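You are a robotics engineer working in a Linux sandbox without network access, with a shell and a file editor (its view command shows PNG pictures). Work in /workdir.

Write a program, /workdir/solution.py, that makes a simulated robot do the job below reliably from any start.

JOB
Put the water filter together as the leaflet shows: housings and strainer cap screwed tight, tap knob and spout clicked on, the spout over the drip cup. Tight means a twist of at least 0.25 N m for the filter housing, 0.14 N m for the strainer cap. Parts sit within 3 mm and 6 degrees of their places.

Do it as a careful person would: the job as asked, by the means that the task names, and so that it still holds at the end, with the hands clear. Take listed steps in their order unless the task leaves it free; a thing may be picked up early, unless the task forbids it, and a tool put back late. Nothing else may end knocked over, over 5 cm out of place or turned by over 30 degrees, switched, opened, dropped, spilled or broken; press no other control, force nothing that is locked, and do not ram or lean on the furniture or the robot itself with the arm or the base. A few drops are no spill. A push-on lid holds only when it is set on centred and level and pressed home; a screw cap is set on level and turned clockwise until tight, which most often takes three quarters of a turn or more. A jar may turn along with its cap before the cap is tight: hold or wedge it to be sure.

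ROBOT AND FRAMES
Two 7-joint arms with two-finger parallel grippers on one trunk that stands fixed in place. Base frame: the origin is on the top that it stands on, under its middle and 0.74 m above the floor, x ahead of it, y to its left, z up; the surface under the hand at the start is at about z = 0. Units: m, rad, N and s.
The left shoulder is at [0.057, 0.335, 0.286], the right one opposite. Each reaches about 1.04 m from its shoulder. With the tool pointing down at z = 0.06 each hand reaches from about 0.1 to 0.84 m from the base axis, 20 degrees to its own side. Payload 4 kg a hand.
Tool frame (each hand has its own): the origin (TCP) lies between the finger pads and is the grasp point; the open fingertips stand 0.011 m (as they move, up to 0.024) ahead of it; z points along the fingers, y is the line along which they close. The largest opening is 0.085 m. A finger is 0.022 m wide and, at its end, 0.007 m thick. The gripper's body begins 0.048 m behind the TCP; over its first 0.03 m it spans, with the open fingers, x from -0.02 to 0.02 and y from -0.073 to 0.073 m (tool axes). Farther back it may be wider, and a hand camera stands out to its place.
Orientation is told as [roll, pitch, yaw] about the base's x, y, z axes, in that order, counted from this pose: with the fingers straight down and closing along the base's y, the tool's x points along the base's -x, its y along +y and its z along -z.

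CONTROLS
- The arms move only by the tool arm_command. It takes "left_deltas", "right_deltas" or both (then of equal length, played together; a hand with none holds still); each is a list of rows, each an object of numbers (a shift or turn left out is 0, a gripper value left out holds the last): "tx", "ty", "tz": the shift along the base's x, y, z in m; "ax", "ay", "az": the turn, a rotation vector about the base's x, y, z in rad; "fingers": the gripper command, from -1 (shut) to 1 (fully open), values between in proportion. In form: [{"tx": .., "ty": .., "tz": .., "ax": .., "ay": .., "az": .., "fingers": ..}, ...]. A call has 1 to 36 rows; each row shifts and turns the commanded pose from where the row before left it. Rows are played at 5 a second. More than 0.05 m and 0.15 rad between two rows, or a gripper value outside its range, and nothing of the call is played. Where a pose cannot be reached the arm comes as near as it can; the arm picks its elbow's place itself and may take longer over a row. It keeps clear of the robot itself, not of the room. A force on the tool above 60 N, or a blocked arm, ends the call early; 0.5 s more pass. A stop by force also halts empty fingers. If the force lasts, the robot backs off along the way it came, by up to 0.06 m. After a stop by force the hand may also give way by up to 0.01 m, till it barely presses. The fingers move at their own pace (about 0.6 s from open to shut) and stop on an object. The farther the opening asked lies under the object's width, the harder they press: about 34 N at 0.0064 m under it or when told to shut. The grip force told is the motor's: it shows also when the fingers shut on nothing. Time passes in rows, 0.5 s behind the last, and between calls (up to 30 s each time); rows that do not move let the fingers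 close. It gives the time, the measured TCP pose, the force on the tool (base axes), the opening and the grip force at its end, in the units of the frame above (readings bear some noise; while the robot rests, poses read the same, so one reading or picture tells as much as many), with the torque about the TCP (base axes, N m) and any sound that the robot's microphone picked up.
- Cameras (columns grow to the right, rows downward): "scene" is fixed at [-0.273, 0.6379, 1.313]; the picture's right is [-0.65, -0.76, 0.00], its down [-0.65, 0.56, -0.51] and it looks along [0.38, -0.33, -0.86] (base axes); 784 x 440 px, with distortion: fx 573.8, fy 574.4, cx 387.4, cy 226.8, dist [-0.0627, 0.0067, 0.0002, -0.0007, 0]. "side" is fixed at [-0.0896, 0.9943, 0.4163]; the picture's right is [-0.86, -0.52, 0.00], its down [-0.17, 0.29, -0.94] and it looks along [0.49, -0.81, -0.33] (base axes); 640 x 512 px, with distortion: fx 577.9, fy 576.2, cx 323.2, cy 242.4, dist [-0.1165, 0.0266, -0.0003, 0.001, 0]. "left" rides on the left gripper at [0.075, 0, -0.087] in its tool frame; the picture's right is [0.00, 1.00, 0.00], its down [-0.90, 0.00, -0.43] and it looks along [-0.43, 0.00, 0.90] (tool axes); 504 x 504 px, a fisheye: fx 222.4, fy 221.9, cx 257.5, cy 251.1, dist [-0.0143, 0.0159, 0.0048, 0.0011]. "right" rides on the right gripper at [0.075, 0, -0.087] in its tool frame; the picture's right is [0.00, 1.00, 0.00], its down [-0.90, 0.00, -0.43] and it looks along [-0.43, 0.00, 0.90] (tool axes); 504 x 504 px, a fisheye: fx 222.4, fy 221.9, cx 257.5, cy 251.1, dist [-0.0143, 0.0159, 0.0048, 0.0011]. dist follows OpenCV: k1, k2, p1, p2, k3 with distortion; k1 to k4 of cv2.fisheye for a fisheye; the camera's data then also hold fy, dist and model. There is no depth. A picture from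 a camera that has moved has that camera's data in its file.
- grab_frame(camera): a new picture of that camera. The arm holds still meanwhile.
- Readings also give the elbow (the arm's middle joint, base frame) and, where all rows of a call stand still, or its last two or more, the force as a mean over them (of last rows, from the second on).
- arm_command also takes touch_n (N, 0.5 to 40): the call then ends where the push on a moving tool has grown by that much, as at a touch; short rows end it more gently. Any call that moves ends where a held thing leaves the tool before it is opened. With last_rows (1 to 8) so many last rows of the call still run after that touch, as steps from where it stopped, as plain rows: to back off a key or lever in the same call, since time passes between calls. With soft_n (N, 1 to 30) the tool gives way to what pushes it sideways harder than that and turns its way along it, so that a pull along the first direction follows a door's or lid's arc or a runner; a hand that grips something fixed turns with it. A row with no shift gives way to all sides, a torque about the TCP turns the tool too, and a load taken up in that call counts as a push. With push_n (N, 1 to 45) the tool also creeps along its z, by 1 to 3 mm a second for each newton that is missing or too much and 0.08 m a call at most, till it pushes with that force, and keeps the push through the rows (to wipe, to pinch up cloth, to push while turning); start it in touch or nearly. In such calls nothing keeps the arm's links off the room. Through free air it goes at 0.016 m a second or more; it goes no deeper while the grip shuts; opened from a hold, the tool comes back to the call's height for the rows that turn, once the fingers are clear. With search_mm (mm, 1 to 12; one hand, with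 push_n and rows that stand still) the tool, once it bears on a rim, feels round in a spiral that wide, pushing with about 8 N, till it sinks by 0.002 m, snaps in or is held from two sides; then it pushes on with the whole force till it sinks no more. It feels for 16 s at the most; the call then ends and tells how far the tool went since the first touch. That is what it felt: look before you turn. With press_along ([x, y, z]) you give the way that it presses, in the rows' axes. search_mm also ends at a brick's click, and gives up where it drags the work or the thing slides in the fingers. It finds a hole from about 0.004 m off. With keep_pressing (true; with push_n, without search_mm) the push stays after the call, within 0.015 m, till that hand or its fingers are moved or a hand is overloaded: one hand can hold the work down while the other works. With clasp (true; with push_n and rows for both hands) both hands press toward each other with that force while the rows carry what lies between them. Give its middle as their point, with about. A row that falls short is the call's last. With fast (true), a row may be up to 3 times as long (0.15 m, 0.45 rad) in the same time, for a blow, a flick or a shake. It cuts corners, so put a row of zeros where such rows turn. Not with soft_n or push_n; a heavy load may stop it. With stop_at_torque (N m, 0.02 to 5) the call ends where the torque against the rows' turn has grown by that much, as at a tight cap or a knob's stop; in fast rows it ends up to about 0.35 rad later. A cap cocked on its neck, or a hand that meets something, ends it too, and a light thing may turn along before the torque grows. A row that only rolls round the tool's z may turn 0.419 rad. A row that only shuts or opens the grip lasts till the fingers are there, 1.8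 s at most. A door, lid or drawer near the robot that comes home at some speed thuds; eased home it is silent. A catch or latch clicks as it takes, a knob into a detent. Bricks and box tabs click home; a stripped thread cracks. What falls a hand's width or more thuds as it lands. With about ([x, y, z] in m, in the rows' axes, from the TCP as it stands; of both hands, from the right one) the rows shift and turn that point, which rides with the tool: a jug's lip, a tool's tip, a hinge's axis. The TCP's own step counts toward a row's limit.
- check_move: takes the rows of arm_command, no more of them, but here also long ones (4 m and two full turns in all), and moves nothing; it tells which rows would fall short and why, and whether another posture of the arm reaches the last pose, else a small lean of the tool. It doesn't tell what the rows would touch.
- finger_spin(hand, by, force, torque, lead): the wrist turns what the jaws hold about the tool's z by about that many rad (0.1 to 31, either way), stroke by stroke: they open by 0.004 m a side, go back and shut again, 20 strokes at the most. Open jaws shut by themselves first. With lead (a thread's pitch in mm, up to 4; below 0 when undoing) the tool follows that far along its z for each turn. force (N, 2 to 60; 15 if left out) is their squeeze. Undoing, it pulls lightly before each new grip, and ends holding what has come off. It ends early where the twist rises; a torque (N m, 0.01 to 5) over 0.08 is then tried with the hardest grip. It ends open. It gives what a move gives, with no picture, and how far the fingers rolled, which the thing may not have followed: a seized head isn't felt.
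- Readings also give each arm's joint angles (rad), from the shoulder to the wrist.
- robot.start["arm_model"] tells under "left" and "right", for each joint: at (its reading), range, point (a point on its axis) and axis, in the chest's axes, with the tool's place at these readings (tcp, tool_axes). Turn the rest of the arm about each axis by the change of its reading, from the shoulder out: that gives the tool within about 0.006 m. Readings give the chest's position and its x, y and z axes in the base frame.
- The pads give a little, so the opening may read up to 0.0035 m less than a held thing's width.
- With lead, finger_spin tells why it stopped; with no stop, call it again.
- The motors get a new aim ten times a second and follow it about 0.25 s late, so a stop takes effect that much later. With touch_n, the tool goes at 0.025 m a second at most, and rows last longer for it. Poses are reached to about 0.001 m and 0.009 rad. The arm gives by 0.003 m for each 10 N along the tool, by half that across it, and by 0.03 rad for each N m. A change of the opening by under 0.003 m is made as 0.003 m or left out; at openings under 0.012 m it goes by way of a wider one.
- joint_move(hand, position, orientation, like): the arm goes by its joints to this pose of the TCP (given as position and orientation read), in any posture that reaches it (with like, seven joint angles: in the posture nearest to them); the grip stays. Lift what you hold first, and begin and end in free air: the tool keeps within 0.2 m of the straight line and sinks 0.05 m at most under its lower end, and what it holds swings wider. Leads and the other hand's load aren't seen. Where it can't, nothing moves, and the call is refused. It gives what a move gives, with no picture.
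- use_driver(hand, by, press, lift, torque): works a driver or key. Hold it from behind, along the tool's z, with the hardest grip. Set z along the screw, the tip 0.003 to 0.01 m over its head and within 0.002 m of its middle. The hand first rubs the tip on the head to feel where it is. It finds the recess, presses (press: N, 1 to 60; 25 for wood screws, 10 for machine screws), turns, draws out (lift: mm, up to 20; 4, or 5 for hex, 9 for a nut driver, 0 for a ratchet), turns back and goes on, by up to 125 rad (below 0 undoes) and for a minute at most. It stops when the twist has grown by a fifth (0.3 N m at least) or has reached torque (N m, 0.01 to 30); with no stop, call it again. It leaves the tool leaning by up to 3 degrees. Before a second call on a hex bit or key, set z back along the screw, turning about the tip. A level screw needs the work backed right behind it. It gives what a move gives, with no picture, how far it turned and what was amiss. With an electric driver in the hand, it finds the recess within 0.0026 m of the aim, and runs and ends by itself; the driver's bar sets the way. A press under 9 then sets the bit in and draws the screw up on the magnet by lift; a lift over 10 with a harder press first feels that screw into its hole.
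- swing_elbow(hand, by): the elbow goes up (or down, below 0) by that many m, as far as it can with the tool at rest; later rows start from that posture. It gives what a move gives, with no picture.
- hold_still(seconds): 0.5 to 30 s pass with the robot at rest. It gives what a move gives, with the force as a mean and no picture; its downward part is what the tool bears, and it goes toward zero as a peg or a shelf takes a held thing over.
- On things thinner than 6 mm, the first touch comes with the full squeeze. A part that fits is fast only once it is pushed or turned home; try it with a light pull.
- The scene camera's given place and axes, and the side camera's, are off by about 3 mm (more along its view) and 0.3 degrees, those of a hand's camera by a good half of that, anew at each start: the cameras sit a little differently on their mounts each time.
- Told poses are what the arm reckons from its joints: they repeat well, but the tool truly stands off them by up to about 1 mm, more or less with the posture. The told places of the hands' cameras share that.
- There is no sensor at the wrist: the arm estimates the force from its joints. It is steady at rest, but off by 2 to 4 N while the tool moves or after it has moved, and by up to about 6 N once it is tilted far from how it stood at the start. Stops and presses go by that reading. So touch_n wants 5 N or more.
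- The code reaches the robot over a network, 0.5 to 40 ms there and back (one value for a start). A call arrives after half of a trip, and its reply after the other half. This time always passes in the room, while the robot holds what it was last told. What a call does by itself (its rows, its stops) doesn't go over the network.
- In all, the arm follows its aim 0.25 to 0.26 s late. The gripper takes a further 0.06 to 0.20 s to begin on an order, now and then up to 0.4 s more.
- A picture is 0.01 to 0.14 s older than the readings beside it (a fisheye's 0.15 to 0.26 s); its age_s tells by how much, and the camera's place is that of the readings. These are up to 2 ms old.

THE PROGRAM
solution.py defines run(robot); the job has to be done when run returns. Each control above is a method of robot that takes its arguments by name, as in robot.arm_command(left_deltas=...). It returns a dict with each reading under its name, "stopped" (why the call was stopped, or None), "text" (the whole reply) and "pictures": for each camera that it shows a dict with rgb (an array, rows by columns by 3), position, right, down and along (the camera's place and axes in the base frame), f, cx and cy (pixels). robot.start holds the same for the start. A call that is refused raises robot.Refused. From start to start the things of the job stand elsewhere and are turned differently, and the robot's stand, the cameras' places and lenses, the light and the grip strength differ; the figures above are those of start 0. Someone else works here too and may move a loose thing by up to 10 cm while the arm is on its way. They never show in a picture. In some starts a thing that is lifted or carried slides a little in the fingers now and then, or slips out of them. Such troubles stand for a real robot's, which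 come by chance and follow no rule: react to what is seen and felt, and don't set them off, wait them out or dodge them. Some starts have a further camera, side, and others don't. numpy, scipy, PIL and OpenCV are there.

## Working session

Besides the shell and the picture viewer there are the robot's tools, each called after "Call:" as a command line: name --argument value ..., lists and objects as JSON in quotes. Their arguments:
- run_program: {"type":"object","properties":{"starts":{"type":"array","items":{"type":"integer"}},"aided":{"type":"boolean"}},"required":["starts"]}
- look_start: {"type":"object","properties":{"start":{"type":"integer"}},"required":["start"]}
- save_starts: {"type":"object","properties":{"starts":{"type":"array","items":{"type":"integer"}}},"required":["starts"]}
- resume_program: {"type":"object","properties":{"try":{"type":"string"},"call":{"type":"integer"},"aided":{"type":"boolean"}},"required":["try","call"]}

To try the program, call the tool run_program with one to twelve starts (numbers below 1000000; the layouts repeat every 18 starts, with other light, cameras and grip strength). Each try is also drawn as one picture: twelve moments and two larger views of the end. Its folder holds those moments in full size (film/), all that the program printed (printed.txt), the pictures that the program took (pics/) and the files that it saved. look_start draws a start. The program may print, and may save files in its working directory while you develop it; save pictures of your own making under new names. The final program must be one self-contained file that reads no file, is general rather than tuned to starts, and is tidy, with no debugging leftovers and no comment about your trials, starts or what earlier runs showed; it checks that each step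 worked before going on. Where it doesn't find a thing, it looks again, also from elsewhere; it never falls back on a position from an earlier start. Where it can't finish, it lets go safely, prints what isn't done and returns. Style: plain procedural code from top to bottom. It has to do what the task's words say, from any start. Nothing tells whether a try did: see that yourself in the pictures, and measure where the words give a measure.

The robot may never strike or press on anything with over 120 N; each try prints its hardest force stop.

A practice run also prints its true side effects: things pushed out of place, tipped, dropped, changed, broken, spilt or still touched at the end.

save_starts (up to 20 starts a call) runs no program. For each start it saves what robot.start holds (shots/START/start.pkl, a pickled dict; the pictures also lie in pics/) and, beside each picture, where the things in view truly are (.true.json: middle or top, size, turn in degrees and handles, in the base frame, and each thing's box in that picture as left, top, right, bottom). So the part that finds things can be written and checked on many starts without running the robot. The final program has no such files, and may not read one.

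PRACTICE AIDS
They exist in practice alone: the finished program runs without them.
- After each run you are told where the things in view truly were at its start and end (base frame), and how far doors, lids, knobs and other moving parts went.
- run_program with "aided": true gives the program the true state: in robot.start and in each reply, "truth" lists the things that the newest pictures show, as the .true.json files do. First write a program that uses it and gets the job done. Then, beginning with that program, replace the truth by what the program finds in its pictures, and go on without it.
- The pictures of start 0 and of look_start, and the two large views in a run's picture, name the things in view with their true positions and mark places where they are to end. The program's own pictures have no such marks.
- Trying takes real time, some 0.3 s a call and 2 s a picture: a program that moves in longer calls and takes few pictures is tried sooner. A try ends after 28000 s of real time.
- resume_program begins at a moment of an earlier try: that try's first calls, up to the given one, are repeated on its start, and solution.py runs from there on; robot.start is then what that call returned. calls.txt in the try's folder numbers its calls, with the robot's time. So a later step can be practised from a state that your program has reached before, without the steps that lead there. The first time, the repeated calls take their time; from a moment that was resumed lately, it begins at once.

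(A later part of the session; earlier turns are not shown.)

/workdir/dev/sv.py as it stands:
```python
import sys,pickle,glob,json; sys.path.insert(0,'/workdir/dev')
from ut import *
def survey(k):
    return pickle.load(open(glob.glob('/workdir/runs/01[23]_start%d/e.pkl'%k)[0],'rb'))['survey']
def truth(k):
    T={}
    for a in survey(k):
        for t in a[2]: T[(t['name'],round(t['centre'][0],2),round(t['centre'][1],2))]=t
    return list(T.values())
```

```bash
cd /workdir; cat src/e_move.py src/g_plan.py
```

```text
# ---------------------------------------------------------------- moving

PARK = np.array([0, -.25, 0, 1, 0, 1.9, 0])
# Hands and loads travel at this height or above, well clear of any loose part.
HIGH = .15
# The last look at a part is taken from this far back along the fingers.
NEAR = .05


def call(control, **arguments):
    """Works one of the robot's controls, keeps its readings and tells whether it ran to its end."""
    W['now'] = getattr(W['robot'], control)(**arguments)
    return not W['now']['stopped']


def other(hand):
    return HANDS[hand == 'left']


def joints(hand):
    return np.array(W['now'][hand + '_joint angles'])


def width(hand):
    return W['now'][hand + '_gripper_width']


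def tool(hand):
    R = Rotation.from_euler('xyz', W['now'][hand + '_orientation']).as_matrix()
    return pose(W['now'][hand + '_position'], R @ DOWN)


def play(hand, rows, **options):
    return all(call('arm_command', **{hand + '_deltas': rows[i:i + 36]}, **options) for i in range(0, len(rows), 36))


def fingers(opening):
    return [{'fingers': float(np.clip(2 * opening / OPEN - 1, -1, 1))}]


def rows_of(shift, twist, step):
    count = max(1, int(np.ceil(np.linalg.norm(shift) / step)), int(np.ceil(np.linalg.norm(twist) / .141)))
    return [dict(zip(('tx', 'ty', 'tz', 'ax', 'ay', 'az'), (np.r_[shift, twist] / count).tolist()))] * count


def line(hand, T, step=.03, **options):
    here = tool(hand)
    return play(hand, rows_of(T[:3, 3] - here[:3, 3], turn_between(here[:3, :3], T[:3, :3]), step), **options)


def feel(hand, T, step=.005, force=7, near=.002):
    """Goes straight toward the pose until something is touched, and gives how far it stays short."""
    left = apart(tool(hand), T)
    for _ in range(4):
        arrived = line(hand, T, step, touch_n=force)
        before, left = left, apart(tool(hand), T)
        if arrived or left < near or before - left < .001:
            break
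    return left


def arm_solids(hand, q):
    T, elbow = forward(hand, q)
    wrist = backed(T, WRIST)[:3, 3]
    return [rod(W['arm'][hand]['shoulder'], elbow, .065), rod(elbow, wrist, .06), rod(wrist, backed(T, -.025)[:3, 3], .1)]


def room(without=None):
    """All that stands still: the trunk, the things, the table, and walls to its right and ahead of it."""
    (_, right), (front, left) = W['table']
    return (TRUNK + solids_of([thing for thing in W['things'] if thing is not without])
            + [box((0, 0, -.5), (2, 2, .5)), box((0, right - .5, 0), (2, .5, 2)), box((front + .5, 0, 0), (.5, 2, 2)),
               box((0, left + .53, 0), (2, .5, .1))])


def clearance(hand, q, balls, solids):
    centres, radii = robot_balls(hand, q, balls)
    return gap(centres, solids, .085) - radii


def load_balls():
    """Balls, in the tool frame, that cover the part in the hand."""
    held = [dict(kind=thing['kind'], pose=thing['held']) for thing in W['things'] if 'held' in thing]
    return [np.c_[carry(T, np.outer(np.linspace(-1, 1, 6) * max(half[1] - half[0] / 2, 0), Z)), [half[0]] * 6]
            for T, half in solids_of(held)]


def route(hand, goal):
    """The quickest clear way to these joint angles, as a list of joint angles, or None."""
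    start, shoulder = joints(hand), W['arm'][hand]['shoulder']
    balls = np.vstack([finger_balls(max(width(hand), 0)), hand_balls(max(width(hand), 0)), *load_balls()])
    tallest = .115 if things_of('leaflet') else .28
    solids = (room(next((thing for thing in W['things'] if 'held' in thing), None))
              + arm_solids(other(hand), joints(other(hand))) + [box((0, 0, 0), (2, 2, tallest))])
    ends = np.array([start, goal])
    end_poses, end_room = forward(hand, ends)[0], clearance(hand, ends, balls, solids).min(1)
    stops = []
    for q, T in zip(ends, end_poses):
        out = (backed(T, WRIST)[:3, 3] - shoulder) * (1, 1, 0)
        lifts = [up * Z + pull * (.42 * unit(out) - out) for up, pull in ((.07, 0), (.16, 0), (.12, .6), (.26, 1))]
        above, slack = inverse(hand, shifted(np.array([T] * len(lifts)), np.array(lifts)))
        above[:, 6] = q[6]
        stops.append([None, *above[slack > .03]])
    hubs = [None] + [np.r_[pan, lean, 0, 1.5, 0, 1.64 - lean, (start[6] + goal[6]) / 2]
                     for pan, lean in itertools.product((start[0], (start[0] + goal[0]) / 2, goal[0], 0), (.2, -.1))]
    ways = [[q for q in (start, a, hub, b, goal) if q is not None] for a, hub, b in itertools.product(stops[0], hubs, stops[1])]
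    known, best, least = {}, None, .012
    for way in sorted(ways, key=lambda way: (np.abs(np.diff(way, axis=0)).max(1) + .3).sum()):
        lack = 0
        for a, b in zip(way, way[1:]):
            key = a.tobytes(), b.tobytes()
            if key not in known and lack < least:
                q = np.linspace(a, b, 4 + int(np.abs(b - a)[:6].max() / .04 + abs(b - a)[6] / .15))
                wanted = (end_room - .3 * np.abs(end_room) + .2 * apart(forward(hand, q)[0][:, None], end_poses)).min(1)
                known[key] = (np.minimum(wanted, .02) - clearance(hand, q, balls, solids).min(1)).max()
            lack = max(lack, known.get(key, 0))
        if lack <= 0:
            return way[1:]
        if lack < least:
            best, least = way[1:], lack
    return best


def swing(hand, goal):
    """Goes by the joints, in pieces so short that the tool neither sinks nor strays on them."""
    for pieces in range(1, 8):
        q = np.linspace(joints(hand), goal, 8 * pieces + 1)
        path = forward(hand, q)[0]
        parts = np.array([path[i:i + 9, :3, 3] for i in range(0, 8 * pieces, 8)])
        if ((parts[:, ::8, 2].min(1) - parts[:, :, 2].min(1)).max() < .03
                and np.linalg.norm(parts[:, 4] - parts[:, ::8].mean(1), axis=1).max() < .12):
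            break
    try:
        return all(call('joint_move', hand=hand, position=T[:3, 3].tolist(), like=like.tolist(),
                        orientation=Rotation.from_matrix(T[:3, :3] @ DOWN).as_euler('xyz').tolist())
                   for T, like in zip(path[8::8], q[8::8]))
    except W['robot'].Refused:
        return False


def travel_by_joints(hand, goal):
    if np.abs(goal - joints(hand)).max() < .08 and apart(forward(hand, goal)[0], tool(hand)) < .002:
        return True
    way = route(hand, goal)
    return way is not None and all(swing(hand, q) for q in way)


def park(hand):
    return np.abs(joints(hand) - PARK).max() < .2 or travel_by_joints(hand, PARK)


def travel(hand, T):
    """Brings the tool to a pose high over the table, with the other arm out of the way."""
    goal, slack = inverse(hand, T)
    return slack > 0 and park(other(hand)) and travel_by_joints(hand, goal)


def look(hand):
    call('hold_still', seconds=.5)
    return make_view(W['robot'].grab_frame(camera=hand)['pictures'][hand], hand, W['now'])


# ---------------------------------------------------------------- choosing grips

def grips_of(kind):
    """The ways to hold a part: tool poses in its frame, the width between the pads, and how poor each hold is."""
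    spec, grips = KINDS[kind], []
    if kind == 'ring':
        for side, roll, pitch, depth in itertools.product((1, -1), np.arange(-3, 4) * .14, (0, .14, -.14), (.003, .0018)):
            T = backed(pose((0, side * .025, 0), spin(X, roll) @ spin(Y, pitch) @ DOWN), tip(.006) - depth)
            grips.append((T, .007, 2 * abs(roll) + 4 * abs(pitch) + 1.2 * (depth < .002)))
    else:
        balls = np.vstack([finger_balls(spec['opening']), hand_balls(spec['opening'])])
        tilts = np.radians([0] + [way * tilt for tilt in (10, 20, 30, 38, 46, 55, 72, 90) for way in (1, -1)])
        depths = (-.004, .001, .006) if spec['opening'] < .04 else (.005, .011)
        places = [(low, high, across, z) for low, high, across in spec['holds'] for z in np.arange(high - .003, low + .007, -.005)]
        for (low, high, across, place), tilt, depth in itertools.product(places, tilts, depths):
            for yaw in [0] if kind != 'spout' else circle(2 if across < .015 else 4):
                T = backed(pose(place * Z, spin(Z, yaw) @ spin(Y, tilt) @ DOWN), tip(across) - depth)
                x, _, z = carry(np.linalg.inv(T), np.outer(np.arange(low + .0005, high, .001), Z)).T
                contact = .001 * ((np.abs(x) < .0105) & (z < tip(across) - .0005)).sum()
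                if contact > .006 and (gap(carry(T, balls[:, :3]), spec['solids']) > balls[:, 3]).all():
                    grips.append((T, across, 2 * max(0, 1 - contact / .018) + .5 * (kind == 'spout') * (yaw < 3 or across > .015)))
        if kind in ('housing', 'cap', 'knob', 'cup'):
            grips += [(pose(R=spin(X, np.pi)) @ T, across, poor) for T, across, poor in grips if -.9 < T[2, 2] < -.1]
    return [np.array(column) for column in zip(*grips)]


def turns_of(kind, count=36):
    """The turns that leave a part looking the same."""
    turns = pose(R=spin(Z, circle(1 if kind == 'spout' else count)))
    return np.vstack([turns, pose(R=spin(X, np.pi)) @ turns]) if 'either_way' in KINDS[kind] else turns


def over(T):
    """The pose at the height of travel from which the tool comes to T: down first, then along its fingers."""
    near = backed(T, NEAR)
    return raised(near, np.maximum(0, HIGH - backed(near, -.024)[..., 2, 3]))


def lift_of(kind, T):
    """How far a part at this pose is raised to come to the height of travel."""
    ends = [S[2, 3] - abs(S[2, 2]) * half[1] - np.hypot(*S[2, :2]) * half[0] for S, half in solids_of([dict(kind=kind, pose=T)])]
    return max(.04, HIGH - min(ends))


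def rate(hand, thing, tools, lift, opening=None):
    """How awkward it is to grip or let go of the part with the tool at each of these poses; inf where it cannot be done."""
    spec, flat = KINDS[thing['kind']], tools.reshape(-1, 4, 4)
    shut = opening or (.006 if thing['kind'] == 'ring' else spec['holds'][0][2])
    opening = opening or spec['opening']
    pads = np.vstack([finger_balls(opening), finger_balls(shut)[:4], finger_balls(shut)[13:17]])
    balls = np.vstack([pads, hand_balls(opening)])
    solids = room(thing) + arm_solids(other(hand), PARK)
    index = np.flatnonzero(flat[:, 2, 2] < -.5)
    T = flat[index]
    path = np.array([T, backed(T, .02), backed(T, NEAR), over(T), raised(T, .3 * lift), raised(T, lift)])
    q, slack = inverse(hand, path)
    good = (slack.min(0) > .04) & (np.abs(q - q[0])[..., 4:].max((0, 2)) < 1)
    tight = np.ones((2, len(T)))
    for step in q:
        room_left = clearance(hand, step[good], balls, solids)
        tight[:, good] = np.minimum(tight[:, good], [room_left[:, :len(pads)].min(1), room_left[:, len(pads):].min(1)])
        good &= (tight[0] > (.0003 if thing['kind'] == 'ring' else .0015)) & (tight[1] > .004)
    cost = .8 * np.arccos(np.clip(-T[:, 2, 2], -1, 1)) + .06 * np.abs(q[0, :, 6])
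    for weight, amount, enough in ((1.2, tight[0], .006), (1.5, tight[1], .02), (1, slack.min(0), .3), (.7, np.abs(q[..., 5]).min(0), .45)):
        cost += weight * np.maximum(0, 1 - amount / enough)
    for failed_hand, failed in W['failed']:
        cost += 2 * ((failed_hand == hand) & (apart(T, failed) < .03) & ((T[:, :3, :3] * failed[:3, :3]).sum((1, 2)) > 2.8))
    costs = np.full(len(flat), np.inf)
    costs[index[good]] = cost[good]
    return costs.reshape(tools.shape[:-2])


def rate_site(hand, thing, T, grips):
    """For each grip, the cost and the tool's pose at the best turn of the part, when it is at T."""
    tools = (T @ turns_of(thing['kind']))[None] @ grips[:, None]
    costs = rate(hand, thing, tools, lift_of(thing['kind'], T))
    return costs.min(1), tools[np.arange(len(grips)), costs.argmin(1)]


def free_spots(thing, lying, count):
    """Poses on the bare table in which a part can be put down on its way."""
    spec = KINDS[thing['kind']]
    x, y = np.meshgrid(np.arange(.12, W['table'][1, 0] - .1, .02), np.arange(W['table'][0, 1] + .15, W['table'][1, 1] - .07, .02))
    places = np.stack([x, y, np.full_like(x, .005)], -1).reshape(-1, 3)
    solids = TRUNK + solids_of([t for t in W['things'] if t is not thing])
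    reach = np.abs([np.linalg.norm((places - W['arm'][hand]['shoulder'])[:, :2], axis=1) - .46 for hand in HANDS])
    merit = gap(places, solids, .08) - (.2 * np.maximum(0, reach - .18) + .02 * reach).sum(0)
    stances = pose(spec['radius'] * Z, spin(Z, circle(6)) @ spin(Y, np.pi / 2)) if lying else [pose(spec['half'] * Z)]
    spots = []
    for _ in range(count):
        place = places[merit.argmax()] * (1, 1, 0)
        merit[np.linalg.norm(places - place, axis=1) < .1] = -9
        spots += [shifted(stance, place) for stance in stances]
    return [T for T in spots if gap(core(dict(thing, pose=T)) * (1, 1, 0) + .005 * Z, solids).min() > spec['radius'] + .02]


def plan_move(thing, goal):
    """The cost, hand, tool pose and width for picking a part up, and the spot to put it down on first, if it needs one."""
    grips, widths, poor = grips_of(thing['kind'])
    poor = {hand: poor + .25 * (hand != W['hand']) for hand in HANDS}
    picks = {hand: rate_site(hand, thing, thing['pose'], grips) for hand in HANDS}
    ends = {hand: rate_site(hand, thing, raised(goal, LET_GO.get(thing['kind'], 0)), grips)[0] for hand in HANDS}
    if thing['kind'] in CLICKS:
        ends = {hand: ends[hand] + 7 * (1 + grips[:, 2, 2]) for hand in HANDS}
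    options = [(poor[hand] + picks[hand][0] + ends[hand], hand, None) for hand in HANDS]
    for lying in {'spout': (), 'ring': (False,)}.get(thing['kind'], (False, True)):
        if min(cost.min() for cost, _, _ in options) < 3.5 + 2.5 * lying:
            break
        for spot in free_spots(thing, lying, 3 if lying else 5):
            there = {hand: rate_site(hand, thing, spot, grips)[0] for hand in HANDS}
            onward = min((poor[hand] + there[hand] + ends[hand]).min() for hand in HANDS)
            options += [(poor[hand] + picks[hand][0] + there[hand] + onward + .5, hand, spot) for hand in HANDS]
    cost, hand, spot = min(options, key=lambda option: option[0].min())
    best = cost.argmin()
    return (cost[best], hand, picks[hand][1][best], widths[best], spot) if np.isfinite(cost[best]) else None


def plan_twist(thing, grip, opening, strokes):
    """The hand, first tool pose and length of stroke for turning clockwise over a part on the base, or None."""
    tools, options = thing['pose'] @ pose(R=spin(Z, -circle(72))) @ grip, []
    for hand in HANDS:
        cost = rate(hand, thing, tools, .04, opening)
        for stroke in strokes:
            worst = np.max([np.roll(cost, -i) for i in range(stroke // 5 + 1)], 0)
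            options.append((worst.min() + 200 / stroke + .5 * (hand != W['hand']), hand, tools[worst.argmin()], np.radians(stroke)))
    cost, *plan = min(options, key=lambda option: option[0])
    return plan if np.isfinite(cost) else None
```

```bash
cd /workdir; cat src/h_look.py src/j_job.py
```

```text
# ---------------------------------------------------------------- keeping track of things

# Places and headings of the left hand for looking over the table; the right hand mirrors them.
LOOKOUTS = [[(.35, .15, .33, -1.57), (.24, .08, .33, -2.6), (.5, .1, .35, 0),
             (.48, .38, .35, .3), (.33, .4, .33, 1.57), (.16, .46, .42, 2.9)],
            [(.3, .42, .33, 2.2), (.45, .4, .33, 1), (.42, .25, .33, -.5), (.3, .02, .33, -1.2), (.2, .15, .33, -2.9)]]
# The plainest parts are sought first, so that the others are not mistaken for them.
SEARCH_ORDER = ('carbon cartridge', 'mineral cartridge', 'knob', 'ring', 'spout', 'cap', 'cup',
                'sediment cartridge', 'housing', 'strainer')


def lookouts(hand, tour):
    side = W['arm'][hand]['side']
    return [pose((x, side * y, z), spin(Z, np.pi + side * heading) @ DOWN) for x, y, z, heading in LOOKOUTS[tour]]


def forget(things):
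    W['things'] = [thing for thing in W['things'] if not any(thing is gone for gone in things)]


def loose_parts():
    return [thing for thing in W['things'] if thing['kind'] in SEARCH_ORDER and 'seat' not in thing and 'held' not in thing]


def missing(kind):
    return sum(step[0] == kind for step in STEPS) - len(things_of(kind))


def move_base(T):
    W['base']['pose'] = T
    for thing in W['things']:
        if 'seat' in thing:
            thing['pose'] = T @ thing['seat']


def find_base(scan):
    found = find_large('base', scan, circle(120))
    if found and 'base' not in W:
        W['base'] = found[0]
        W['things'] += found
        calibrate(W['base'], ON_TABLE, scan['views'], scan['screens'])
    elif found:
        move_base(found[0]['pose'])
    return bool(found)


def survey():
    """Finds everything afresh, and goes round a second time from other places if something stays unseen."""
    views = []
    for tour in range(len(LOOKOUTS)):
        for hand in (W['hand'], other(W['hand'])):
            if width(hand) > .02:
                play(hand, fingers(0))
            views += [look(hand) for T in lookouts(hand, tour) if travel(hand, T)]
            W['hand'] = hand
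        if not things_of('leaflet'):
            W['things'] += find_large('leaflet', make_scan(views, (.3, -.5), (.9, .4)), np.arange(-.3, .31, .03))
            W['table'] = find_table(make_scan(views, (-.22, -1), (.86, .86)))
        scan = make_scan(views, W['table'][0] + .025, W['table'][1] - .025)
        if not find_base(scan):
            continue
        forget(things_of('tray'))
        scan['maps'].clear()
        W['things'] += find_large('tray', scan, circle(120)[:60], 2)
        for thing in loose_parts():
            settle(thing, views_near(views, thing['pose'][:3, 3]), screens(thing))
            if thing['match'] < KINDS[thing['kind']]['sure']:
                forget([thing])
        for share in (1, .7):
            for kind in SEARCH_ORDER:
                find_parts(kind, scan, missing(kind), share)
        for ring in things_of('ring'):
            note_rails(ring)
        if not any(missing(kind) for kind in SEARCH_ORDER):
            break


def note_rails(ring):
    """A ring that lies raised on a tray rests on two rails."""
    for tray in things_of('tray'):
        if covers(tray, ring['pose'][:3, 3]) and ring['pose'][2, 3] > .012:
            forget([rails for rails in things_of('rails') if apart(rails['pose'], ring['pose']) < .04])
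            W['things'].append(dict(kind='rails', pose=pose((*ring['pose'][:2, 3], 0), tray['pose'][:3, :3])))


def find_again(thing, hand):
    """Seeks a part that is no longer where it was: nearby first, then all over the table."""
    forget([thing])
    W['gone'].append(thing)
    place, views = thing['pose'][:3, 3], []
    low, high = np.maximum(place[:2] - .17, W['table'][0] + .025), np.minimum(place[:2] + .17, W['table'][1] - .025)
    for T in sorted(lookouts(hand, 0), key=lambda T: apart(T, thing['pose']))[:3]:
        views += [look(hand)] if travel(hand, T) else []
    if len(views) < 2 or not find_parts(thing['kind'], make_scan(views, low, high), 1, 1):
        survey()


def follow_base(view, around):
    """Fits the base to a picture, most closely around one place on it; False if it is not where it was."""
    T = W['base']['pose']
    base = dict(kind='base', pose=pose((*T[:2, 3], 0), spin(Z, np.arctan2(T[1, 0], T[0, 0]))))
    others = screens(W['base'])
    if fit(base, [view], (.01, .01, .0007, .003, .003, .05), others, (7, 5, 3, 2, 2), pose(around)) < .42:
        return in_sight(base, view, others) < .12
    move_base(base['pose'])
    return True


def find_base_again(hand):
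    views = []
    for T in sorted(lookouts(hand, 0), key=lambda T: apart(T, W['base']['pose']))[:4]:
        views += [look(hand)] if travel(hand, T) else []
    centre = W['base']['pose'][:2, 3]
    return find_base(make_scan(views, centre - .35, centre + .35))


def follow_parts(view, target):
    """Fits the loose parts around the target to a picture, and gives the first that is not where it was."""
    for thing in sorted(loose_parts(), key=lambda thing: apart(thing['pose'], target['pose'])):
        others, seen = screens(thing), dict(thing)
        if thing is target or (apart(thing['pose'], target['pose']) < .16 and in_sight(thing, view, others) > .7):
            settle(seen, [view], others, (7, 5, 3, 2, 2))
            share = seen['match'] / KINDS[thing['kind']]['sure']
            if share > (.6 if thing is target else .9):
                thing.update(seen)
                if thing['kind'] == 'ring':
                    note_rails(thing)
            elif share < .3 or thing is target:
                return thing
    return None


def follow_load(thing, hand, view):
    """Fits the held part to a picture, since it may have slid or swung between the pads."""
    T, ring = tool(hand), thing['kind'] == 'ring'
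    pads, others = backed(T, -.015), screens(thing)
    spread = (.002, .001, .002, .1, .05, .05) if ring else (.002, .001, .002, .004, .03, .004)
    options = []
    for angle in (0, .15, -.15, .35, -.35):
        option = dict(thing, pose=pads @ pose(R=spin(X if ring else Y, angle)) @ np.linalg.inv(pads) @ T @ thing['held'])
        options.append((fit(option, [view], spread, others, (7, 5, 3, 2, 2), pads) - .2 * abs(angle), option['pose']))
        if options[0][0] > KINDS[thing['kind']]['sure']:
            break
    best, thing['pose'] = max(options, key=lambda option: option[0])
    if best > .5 * KINDS[thing['kind']]['sure']:
        thing['held'] = np.linalg.inv(T) @ thing['pose']
    thing['pose'] = T @ thing['held']


def calibrate_hand(hand):
    """Turns the hand about its own axis over the base, which shows exactly where its camera sits."""
    T = pose(W['base']['pose'][:3, 3] + .19 * Z, DOWN)
    shoulder = W['arm'][hand]['shoulder']
    out = (T[:3, 3] - shoulder) * (1, 1, 0)
    T = shifted(T, unit(out) * np.clip(np.linalg.norm(out), .25, .6) - out)
    q, views = inverse(hand, T)[0], []
    for roll in np.array([2.1, 0, -2.1]) * np.sign(joints(hand)[6] + 1e-6):
        if park(other(hand)) and travel_by_joints(hand, np.r_[q[:6], roll]):
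            views.append(look(hand))
    base, before = dict(W['base']), dict(W['mount'])
    calibrate(base, (.02, .02, .0003, .005, .005, .1), views, screens(W['base']))
    if len(views) == 3 and match(base, views, screens(W['base'])) > .3:
        W['calibrated'].add(hand)
    else:
        W['mount'] = before


# ---------------------------------------------------------------- handling parts

def holds(hand, thing):
    return width(hand) > thing['across'] - .004


def withdraw(hand):
    """Draws the open hand back along its fingers and up."""
    T = tool(hand)
    feel(hand, backed(T, .02), force=12)
    line(hand, backed(T, NEAR))
    line(hand, over(T))


def approach(thing, hand, T):
    """Brings the open fingers around a part, looking at it on the way; False if it has to be planned anew."""
    grip, start = np.linalg.inv(thing['pose']) @ T, thing['pose']
    if not travel(hand, over(T)):
        W['failed'].append((hand, T))
        return False
    W['hand'] = hand
    play(hand, fingers(KINDS[thing['kind']]['opening']))
    for back in (NEAR, 0)[int(apart(over(T), backed(T, NEAR)) < .04):]:
        gone = follow_parts(look(hand), thing)
        T = thing['pose'] @ grip
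        if gone or thing['pose'][:3, 2] @ start[:3, 2] < .99 or apart(thing['pose'], start) > .015 or rate(hand, thing, T, .04) > 9:
            rise(hand)
            if gone:
                find_again(gone, hand)
            return False
        if back == 0:
            line(hand, backed(T, NEAR), .005)
        if feel(hand, backed(T, back)) > .0025:
            W['failed'].append((hand, T))
            withdraw(hand)
            return False
    return True


def pick(thing, hand, T, across):
    """Grips a part and lifts it to the height of travel."""
    nominal = np.linalg.inv(T) @ thing['pose']
    if not approach(thing, hand, T):
        return False
    thing['across'], T = across, tool(hand)
    play(hand, fingers(across - .01))
    if holds(hand, thing) and width(hand) < across + .004:
        thing['held'] = np.linalg.inv(T) @ thing['pose']
        thing['held'][1, 3] = nominal[1, 3]
        if feel(hand, raised(T, .025), force=12) < .003:
            line(hand, raised(T, lift_of(thing['kind'], thing['pose'])), .02)
            return True
        line(hand, T, .005)
        del thing['held']
    W['failed'].append((hand, T))
    play(hand, fingers(KINDS[thing['kind']]['opening']))
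    withdraw(hand)
    return False


def aim(thing, goal, near):
    """The tool's pose that brings the held part to the goal, turned as little as may be from the pose near."""
    options = goal @ turns_of(thing['kind'], 180) @ np.linalg.inv(thing['held'])
    return options[(options[:, :3, :3] * near[:3, :3]).sum((1, 2)).argmax()]


def on_base(seat):
    """A pose on the base, standing level."""
    T = W['base']['pose'] @ seat
    return pose(T[:3, 3], spin(Z, np.arctan2(T[1, 0], T[0, 0])))


def line_up(thing, hand, goal, seat):
    """Carries the held part to just over its place, and gives the tool's pose for setting it there, or None."""
    drop = LET_GO.get(thing['kind'], 0) if seat is not None else 0
    for _ in range(3):
        goal = raised(on_base(seat), drop) if seat is not None else goal
        (cost,), (T,) = rate_site(hand, thing, goal, np.linalg.inv(thing['held'])[None])
        lift = lift_of(thing['kind'], goal)
        if cost == np.inf or not holds(hand, thing):
            return None
        if not travel(hand, raised(T, lift)):
            W['failed'].append((hand, T))
            continue
        for height, lower in ((lift, .028), (.028, .012)):
            view = look(hand)
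            if not holds(hand, thing):
                return None
            follow_load(thing, hand, view)
            if seat is not None and not follow_base(view, goal[:3, 3]):
                line(hand, raised(T, lift))
                find_base_again(hand)
                break
            goal = raised(on_base(seat), drop) if seat is not None else goal
            before, T = T, aim(thing, goal, T)
            if apart(T, before) > .004 and rate(hand, thing, T, lift) == np.inf:
                line(hand, raised(before, lift))
                break
            line(hand, raised(T, height), .005)
            if lower < .02:
                return T
            if feel(hand, raised(T, lower)) > .003:
                line(hand, raised(T, lift))
                break
    return None


def press(hand, force, **options):
    """Presses straight down, and tells whether a click was heard."""
    play(hand, [{}] * 6, push_n=force, press_along=[0, 0, -1], **options)
    return 'heard' in W['now']


def sink(hand, height):
    """Lowers the tool gently until it bears, at most to this height."""
    feel(hand, raised(tool(hand), height - tool(hand)[2, 3]), .002, 6, .006)


def set_down(thing, hand, T, seated):
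    """Lowers the held part from just over T until it bears, and tells whether it went all the way."""
    kind, height, clicked = thing['kind'], T[2, 3], False
    lowest = height - (.012 if kind == 'ring' else 0 if seated and kind in LET_GO else .004)
    if feel(hand, raised(T, .006), .004) < .002:
        feel(hand, raised(T, lowest - height), .002, 6, height - lowest + .002)
    if seated and kind != 'ring' and tool(hand)[2, 3] > height + .003:
        clicked = press(hand, 9, search_mm=5)
        sink(hand, lowest)
    if tool(hand)[2, 3] > height + .003:
        return False
    if seated and kind in CLICKS:
        return clicked or any(press(hand, force) for force in (24, 32)) or feel(hand, raised(tool(hand), .008), .001, 8) > .004
    return True


def put(thing, hand, goal, seat=None):
    """Sets the held part on the table or on its seat, and lets go; False if it is still held or was lost."""
    for _ in range(3):
        T = line_up(thing, hand, goal, seat)
        if T is None:
            break
        if set_down(thing, hand, T, seat is not None) and holds(hand, thing):
            thing['pose'] = on_base(seat) if seat is not None else goal
            del thing['held']
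            play(hand, fingers(KINDS[thing['kind']]['opening']))
            withdraw(hand)
            return True
        feel(hand, raised(tool(hand), .03), force=15)
        line(hand, raised(T, lift_of(thing['kind'], goal)))
    return False


def rise(hand):
    line(hand, raised(tool(hand), max(0, HIGH + .024 - tool(hand)[2, 3])))


def put_aside(thing, hand):
    """Gets rid of a part that could not be fitted in the grip that it has; if it fell, everything is sought anew."""
    spots = [spot for lying in (False, True) if thing['kind'] != 'spout' for spot in free_spots(thing, lying, 3)]
    if any(holds(hand, thing) and put(thing, hand, spot) for spot in spots + [thing['taken from']]):
        return
    if holds(hand, thing):
        feel(hand, raised(tool(hand), .02 - tool(hand)[2, 3]), force=6)
        play(hand, fingers(KINDS[thing['kind']]['opening']))
        withdraw(hand)
    forget([thing])
    rise(hand)
    survey()


def sits(thing, hand, play_in_height=.0005):
    """Looks whether a part that was let go is on its seat."""
    view, ring = look(hand), thing['kind'] == 'ring'
    follow_base(view, thing['pose'][:3, 3])
    T = on_base(thing['seat'])
    options = [T] + [raised(T, .008) @ pose(R=spin(Z, yaw) @ spin(X, .27)) for yaw in circle(6) if ring]
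    options = [dict(thing, pose=option) for option in options]
    for option in options:
        tilt = .05 if ring else .005
        option['match'] = fit(option, [view], (.002, .002, play_in_height, tilt, tilt, .005), screens(thing))
    seen = max(options, key=lambda option: option['match'])
    return seen['match'] > .35 * KINDS[thing['kind']]['sure'] and apart(seen['pose'], T) < .004 and seen['pose'][2, 2] > .995


def come_over(thing, grip, opening, strokes):
    """Brings an open hand upright over a part on the base, and gives the hand, its pose at the part and its stroke, or None."""
    for _ in range(2):
        plan = plan_twist(thing, grip, opening, strokes)
        if plan is None:
            break
        hand, T, stroke = plan
        if not travel(hand, over(T)):
            W['failed'].append((hand, T))
            continue
        W['hand'] = hand
        play(hand, fingers(opening))
        if not follow_base(look(hand), thing['pose'][:3, 3]):
            find_base_again(hand)
            continue
        T[:2, 3] = thing['pose'][:2, 3]
        line(hand, over(T), .005)
        return hand, T, stroke
    return None


def press_ring(ring):
    """Pushes down a ring that hangs on its socket, with a fingertip on either side, and again across."""
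    plan = come_over(ring, backed(pose(.0025 * Z, DOWN), tip(.049)), .049, [90])
    if plan is None:
        return False
    hand, T, stroke = plan
    for R in (T[:3, :3], spin(Z, -stroke) @ T[:3, :3]):
        line(hand, raised(pose(T[:3, 3], R), .03))
        feel(hand, pose(T[:3, 3], R), .003, 10)
        line(hand, raised(pose(T[:3, 3], R), .03))
    rise(hand)
    return sits(ring, hand)


def screw(thing):
    """Turns a housing or the cap clockwise, stroke by stroke, until its twist shows that it is tight."""
    spec, (pitch, tight), set_on = KINDS[thing['kind']], THREADS[thing['kind']], thing['seat']
    across, depth, turns = 2 * spec['radius'], TURNS * pitch, thing.get('turns', 0)
    grip = backed(pose((spec['half'] - .018 - depth) * Z, DOWN), tip(across))
    plan = come_over(thing, grip, spec['opening'], (160, 125, 90, 60, 40))
    if plan is None:
        return False
    hand, T, stroke = plan
    T, stops, turned = raised(T, depth), 0, 0
    going = feel(hand, T) < .003
    while going and stops < 2 and turns + turned < TURNS + 1.5:
        line(hand, raised(T, -pitch * min(turned, TURNS - turns)))
        play(hand, fingers(across - (.004 if turns + turned < TURNS + .5 else .01)))
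        start, going = tool(hand), abs(width(hand) - across) < .004
        if going:
            free = play(hand, rows_of(-pitch * stroke / 2 / np.pi * Z, -stroke * Z, .01), stop_at_torque=tight)
            gained = -turn_between(start[:3, :3], tool(hand)[:3, :3])[2]
            turned += gained / 2 / np.pi
            stops = 0 if free else 1 if gained > .6 else stops + 1
        play(hand, fingers(spec['opening']))
    withdraw(hand)
    thing.update(turns=min(turns + turned, TURNS), seat=raised(set_on, -pitch * min(turned, TURNS - turns)))
    move_base(W['base']['pose'])
    return stops >= 2 and turns + turned > TURNS - .5 and sits(thing, hand, .003)


def fit_part(kind, seat):
    """Brings a part of this kind to its seat on the base, and gives it, or None."""
    W['failed'], surveys = [], 0
    for _ in range(14):
        plans = [(thing, plan_move(thing, on_base(seat))) for thing in loose_parts() if thing['kind'] == kind]
        plans = [(plan[0], thing, *plan[1:]) for thing, plan in plans if plan]
        if not plans:
            if surveys == 2:
                break
            surveys += 1
            survey()
            continue
        _, thing, hand, T, across, spot = min(plans, key=lambda plan: plan[0])
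        if hand not in W['calibrated']:
            calibrate_hand(hand)
        thing['taken from'] = thing['pose']
        if not pick(thing, hand, T, across):
            continue
        if not put(thing, hand, *([spot] if spot is not None else [on_base(seat), seat])):
            put_aside(thing, hand)
        elif spot is None:
            thing['seat'] = seat
            if kind in CLICKS or sits(thing, hand) or (kind == 'ring' and any(press_ring(thing) for _ in range(2))):
                return thing
            find_again(thing, hand)
    return None


# ---------------------------------------------------------------- the job

def run(robot):
    W.clear()
    W.update(robot=robot, now=robot.start, things=[], gone=[], failed=[], hand='left', calibrated=set(),
             mount={hand: np.eye(4) for hand in HANDS}, table=np.array([(-.1, -.6), (.66, .42)]))
    load_arms(robot.start)
    left = [name for _, name, _ in STEPS]
    try:
        for hand in HANDS:
            play(hand, fingers(0) + rows_of(max(0, .33 - tool(hand)[2, 3]) * Z, 0 * Z, .03))
        survey()
        for kind, name, seat in STEPS if 'base' in W else ():
            thing = fit_part(kind, seat)
            if thing is None or (kind in THREADS and not any(screw(thing) for _ in range(3))):
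                break
            left.remove(name)
    except robot.Refused as refusal:
        print('Stopped:', refusal)
    for hand in HANDS:
        park(hand)
    print('Not fitted: ' + ', '.join(left) if left else 'The water filter is put together.')
```

```bash
cd /workdir; cat dev/z_debug.py dev/build.sh dev/lg.sh dev/off.py dev/t2.py; (time python dev/t2.py > /tmp/t2.out 2>&1) 2>/tmp/t2.time &
```

```text
# ================================================================ development only
import os, pickle, re, resource, time, traceback
np.set_printoptions(precision=1, suppress=True, linewidth=200)
_START = int(re.search(r'start(\d+)', os.getcwd()).group(1)) if 'start' in os.getcwd() else -1
_LOG = open('log.txt', 'w')
_D = dict(depth=0, truth=[], n=0, looks=[])
_NAME = {'sealing ring': 'ring', 'filter housing': 'housing', 'mesh strainer': 'strainer', 'strainer cap': 'cap', 'tap knob': 'knob',
         'drip cup': 'cup', 'water filter base': 'base', 'water filter leaflet': 'leaflet'}


def _log(*a):
    _LOG.write('%6.1f %s%s\n' % (W['now']['time'], ' ' * _D['depth'], ' '.join(str(x) for x in a)))
    _LOG.flush()


def _centre(thing):
    T = thing['pose']
    if thing['kind'] == 'base':
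        return carry(T, [(0, 0, .029)])[0]
    if thing['kind'] == 'spout':
        return carry(T, [(-.037, 0, .068)])[0]
    return T[:3, 3]


def _err(thing):
    c = _centre(thing)
    same = [t for t in _D['truth'] if _NAME.get(t['name'], t['name']) == thing['kind']]
    tilt = np.degrees(np.arccos(np.clip(abs(thing['pose'][2, 2]), 0, 1)))
    if not same:
        return '%s@%s tilt %.0f' % (thing['kind'][:4], c * 1000, tilt)
    t = min(same, key=lambda t: np.linalg.norm(c - t['centre']))
    s = '%s@%s err %s tilt %.1f/%s' % (thing['kind'][:4], np.round(c * 1000), (c - t['centre']) * 1000, tilt, t['tilt'])
    if thing['kind'] == 'base':
        s += ' yaw %.1f/%s' % (np.degrees(np.arctan2(thing['pose'][1, 0], thing['pose'][0, 0])), t['yaw'])
    return s


def _short(x):
    if isinstance(x, dict) and 'kind' in x:
        return x['kind'][:4]
    if isinstance(x, dict):
        return 'view'
    if isinstance(x, np.ndarray) and x.shape == (4, 4):
        return '<%s %.0fdeg>' % (np.round(x[:3, 3] * 1000, 1), np.degrees(np.arccos(min(1, abs(x[2, 2])))))
    if isinstance(x, (tuple, list)):
        return '(' + ','.join(_short(y) for y in x[:6]) + ')'
    if isinstance(x, (float, np.floating)):
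        return '%.4g' % x
    return str(x)


def _wrap(name, after=None, enter=True):
    inner = globals()[name]

    def outer(*a, **k):
        if enter:
            _log('>' + name, *[_short(x) for x in a])
        _D['depth'] += 1
        t0 = time.process_time()
        try:
            r = inner(*a, **k)
        finally:
            _D['depth'] -= 1
        _log('<' + name, _short(r), after(r, *a) if after else '', '[cpu %.1f]' % (time.process_time() - t0) if time.process_time() - t0 > 1 else '')
        return r
    globals()[name] = outer


_call = call


def call(control, **arguments):
    _D['n'] += 1
    if W['now']['time'] > _ONLY.get('limit', 2000):
        raise TimeoutError('sim time limit')
    try:
        r = _call(control, **arguments)
    except Exception as e:
        _log('#%d' % _D['n'], control, 'REFUSED', e)
        raise
    hand = arguments.get('hand') or ('left' if 'left_deltas' in arguments else 'right')
    now = W['now']
    if control != 'hold_still':
        rows = arguments.get(hand + '_deltas', [])
        extra = {k: v for k, v in arguments.items() if k not in ('hand', 'position', 'orientation', 'like', hand + '_deltas')}
        tot = np.array([sum(row.get(k, 0) for row in rows) for k in ('tx', 'ty', 'tz', 'ax', 'ay', 'az')]) * (1000, 1000, 1000, 57.3, 57.3, 57.3)
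        _log('#%d' % _D['n'], control[:5], hand[0], '%dx%s' % (len(rows), tot) if rows else '', extra or '', '->', np.array(now[hand + '_position']) * 1000,
             'F', np.array(now[hand + '_ft_force']), 'Tz %.2f' % now[hand + '_torque'][2], 'w %.1f' % (1000 * width(hand)),
             'STOP: ' + str(now['stopped']) if now['stopped'] else '', 'HEARD ' + str(now['heard']) if 'heard' in now else '')
    return r


def look(hand):
    call('hold_still', seconds=.5)
    reply = W['robot'].grab_frame(camera=hand)
    _D['n'] += 1
    _D['truth'] = reply.get('truth', [])
    picture = reply['pictures'][hand]
    view = make_view(picture, hand, W['now'])
    view['n'] = len(_D['looks'])
    _log('#%d' % _D['n'], 'LOOK', view['n'], hand[0])
    _D['looks'].append(0)
    state = {k: v for k, v in W.items() if k not in ('robot', 'now')}
    os.makedirs('looks', exist_ok=True)
    pickle.dump((dict(picture, rgb=cv2.imencode('.png', picture['rgb'], [cv2.IMWRITE_PNG_COMPRESSION, 1])[1]), hand,
                 {k: v for k, v in W['now'].items() if k not in ('truth', 'pictures', 'text')}, state, _D['truth']),
                open('looks/%03d.pkl' % view['n'], 'wb'))
    return view


_fit = fit


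def fit(*a, **k):
    _D['match'] = _fit(*a, **k)
    return _D['match']


def _things(r, *a):
    return '\n' + '\n'.join('          %s m%.2f' % (_err(t), t.get('match', 0)) for t in W['things'] if t['kind'] != 'rails') + '\n table %s' % (W['table'].ravel() * 1000)


_wrap('survey', _things)
_wrap('follow_base', lambda r, *a: _err(W['base']) + ' m%.2f' % _D['match'], False)
_wrap('follow_parts', lambda r, view, t: _err(t) + ' m%.2f' % t.get('match', 0), False)
_wrap('follow_load', lambda r, t, *a: _err(t) + ' m%.2f' % _D['match'], False)
_wrap('sits', lambda r, t, *a: _err(t) + ' m%.2f' % _D['match'], False)
_wrap('calibrate_hand', lambda r, h: '%s %s %s' % (h in W['calibrated'], W['mount'][h][:3, 3] * 1000, turn_between(np.eye(3), W['mount'][h][:3, :3]) * 1000))
_wrap('plan_move', None, False)
_wrap('route', None, False)
for _name in ('fit_part', 'pick', 'put', 'put_aside', 'set_down', 'screw', 'find_again', 'find_base_again', 'press_ring'):
    _wrap(_name)

_run = run


def run(robot):
    if _START in _ONLY:
        _ALL = list(STEPS)
        globals()['missing'] = lambda kind: sum(step[0] == kind for step in _ALL) - len(things_of(kind))
        STEPS[:] = [_ALL[i] for i in _ONLY[_START]]
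    try:
        _run(robot)
    except Exception:
        _log(traceback.format_exc())
        print(traceback.format_exc()[-600:])
    print('sim %.0f s, cpu %.0f s, %d MB, %d calls' % (W['now']['time'], time.process_time(), resource.getrusage(resource.RUSAGE_SELF).ru_maxrss / 1024, _D['n']))
#!/bin/bash
# build.sh            -> clean solution.py ;  build.sh '{start:[steps]}' -> with the debug tail
cd /workdir
python - "$@" <<'PY'
import glob,sys
s='\n\n\n'.join(open(f).read().strip('\n') for f in sorted(glob.glob('src/[a-y]_*.py')))+'\n'
if len(sys.argv)>1: s+='\n_ONLY = '+sys.argv[1]+'\n'+open('dev/z_debug.py').read()
open('solution.py','w').write(s); compile(s,'solution.py','exec'); print(s.count('\n'),'lines')
PY
#!/bin/bash
# lg.sh RUN [from] [to] : compact log
grep -v "joint .*Tz [-0-9.]* w [-0-9.]*  $\|<route (\|LOOK" runs/$1/log.txt | awk -v a=${2:-0} -v b=${3:-99999} '/^ *[0-9]+\.[0-9] /{t=$1} t>=a && t<=b' | sed 's/ 1x\[0. 0. 0. 0. 0. 0.\]/ grip/; s/STOP: stopped in row \([0-9]*\) ([a-z]* hand): /STOP\1 /; s/the force on the tool changed.*/touch/; s/the torque grew.*/torque/; s/  */ /g; s/arm_c //' | cut -c1-${W:-190}
import sys,pickle,time; sys.path.insert(0,'/workdir/dev')
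from sv import survey as load_survey, truth, save, grid
import glob
for f in sorted(glob.glob('/workdir/src/[a-y]_*.py')): exec(compile(open(f).read(),f,'exec'))
NAME={'sealing ring':'ring','filter housing':'housing','mesh strainer':'strainer','strainer cap':'cap','tap knob':'knob','drip cup':'cup','water filter base':'base','water filter leaflet':'leaflet','cartridge tray':'tray','spout tray':'tray'}
def true_pose(t):
    kind=NAME.get(t['name'],t['name']); c=np.array(t['centre']); y=np.radians(t['yaw'])
    if kind=='base': T=pose((*c[:2],0),spin(Z,y))
    elif kind=='tray': T=pose((*c[:2],0),spin(Z,y+np.pi/2))
    elif kind=='leaflet': T=pose((*c[:2],0),spin(Z,y+np.pi/2))@pose((-.0965,0,0))
    elif kind=='spout': T=pose((*c[:2],.004),spin(Z,y+np.pi/2))@pose((.040,0,0),spin(Y,-.035))
    elif t['tilt']>60: T=pose(c,spin(Z,y)@spin(Y,np.pi/2))
    else: T=pose(c)
    return dict(kind=kind,pose=T)
def setup(k):
    W.clear(); load_arms(pickle.load(open('/workdir/shots/%d/start.pkl'%k,'rb'))); W['mount']={h:np.eye(4) for h in HANDS}
def views_of(k):
    return [make_view(p,HANDS[i//6],r) for i,(p,r,_) in enumerate(load_survey(k))]
def rgb_of(v,dim=True):
    im=v['image'][...,:3].astype(float); m=1-v['image'][...,3:]/255
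    if dim: im=im*(1-.5*m)+m*np.array([60,0,60])
    return np.clip(im,0,255).astype(np.uint8)
def overlay(v,things,zoom=2,at=None,size=60,others=(),dim=True):
    im=rgb_of(v,dim); o=np.zeros(2)
    if at is not None:
        c=project(v,np.array(at,float)); o=np.round(c)-size; im=cv2.warpAffine(im,np.array([[1,0,-o[0]],[0,1,-o[1]]],float),(2*size,2*size))
    im=cv2.resize(im,None,fx=zoom,fy=zoom,interpolation=cv2.INTER_CUBIC)
    for t in things:
        P,out,px,off,cl=edges(t,v,2,others)
        for uv,c in zip((project(v,P)-o+.5)*zoom-.5,cl):
            cv2.circle(im,(int(uv[0]*16),int(uv[1]*16)),16,(255,255,0) if c>.4 else (255,0,255),-1,16,4)
    return im

def load_look(run,n,restore=True):
    pic,hand,rd,state,tr=pickle.load(open('/workdir/runs/%s/looks/%03d.pkl'%(run,n),'rb'))
    pic['rgb']=cv2.imdecode(pic['rgb'],1)
    if restore: W.clear(); W.update(state); W['now']=rd
    v=make_view(pic,hand,rd); v['truth']=tr; v['now']=rd; v['state']=state; return v
def n_looks(run): return len(glob.glob('/workdir/runs/%s/looks/*.pkl'%run))
# offline survey on the recorded 12-view surveys
__name__='x'; exec(open('/workdir/dev/off.py').read())
np.set_printoptions(precision=1,suppress=True,linewidth=200)
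def centre(t): return carry(t['pose'],[(0,0,.029)])[0] if t['kind']=='base' else carry(t['pose'],[(-.037,0,.068)])[0] if t['kind']=='spout' else t['pose'][:3,3]
LOOKOUTS[1:]=[]
worst={}
for k in [int(a) for a in sys.argv[1:]] or range(18):
    setup(k); V=views_of(k); it=iter(V); W.update(things=[],gone=[],hand='left',table=None)
    width=lambda h:0; travel=lambda h,T:True; look=lambda h:next(it)
    t0=time.time(); survey(); s='#%d %.0fs'%(k,time.time()-t0); tr=truth(k)
    for t in W['things']:
        same=[u for u in tr if NAME.get(u['name'],u['name'])==t['kind']]
        if t['kind'] in('rails','leaflet','tray') or not same: continue
        u=min(same,key=lambda u:np.linalg.norm(centre(t)-u['centre'])); e=(centre(t)-u['centre'])*1000; tl=np.degrees(np.arccos(min(1,abs(t['pose'][2,2]))))
        bad=np.linalg.norm(e)>3.5 or abs(tl-u['tilt'])>5
        if t['kind']=='housing' and u['centre'][2]<.029 and t['pose'][:3,2]@true_pose(u)['pose'][:3,2]<.9: s+=' FLIP'
        if bad: s+=' BAD %s %s tilt %.0f/%d m%.2f'%(t['kind'],e,tl,u['tilt'],t['match'])
        else: worst.setdefault(t['kind'],[]).append(t['match'])
    print(s,'missing',[kd for kd in SEARCH_ORDER if missing(kd)],'trays',len(things_of('tray')),flush=True)
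for kd,m in worst.items(): print(kd,np.sort(m)[:4]*100,np.median(m).round(2))
```

View /workdir/start0/pics/000_scene.png

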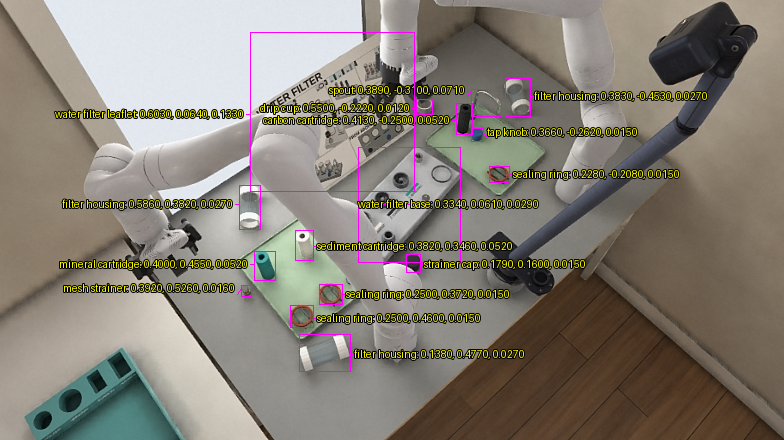

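```bash
sleep 230; cat /tmp/t2.out; cat /tmp/t2.time; free -m; nproc
```

```text
#0 19s missing [] trays 2
#1 17s missing [] trays 2
#2 17s missing [] trays 2
#3 17s missing [] trays 2
#4 17s FLIP missing [] trays 2
#5 17s missing [] trays 2
#6 16s missing [] trays 2
#7 16s missing [] trays 2
#8 17s missing [] trays 2
#9 17s FLIP missing [] trays 2
#10 17s missing [] trays 2
#11 16s missing [] trays 2
#12 16s missing [] trays 2
#13 16s missing [] trays 2
               total        used        free      shared  buff/cache   available
Mem:            3984         430        3294          13         490        3554
Swap:              0           0           0
2
```

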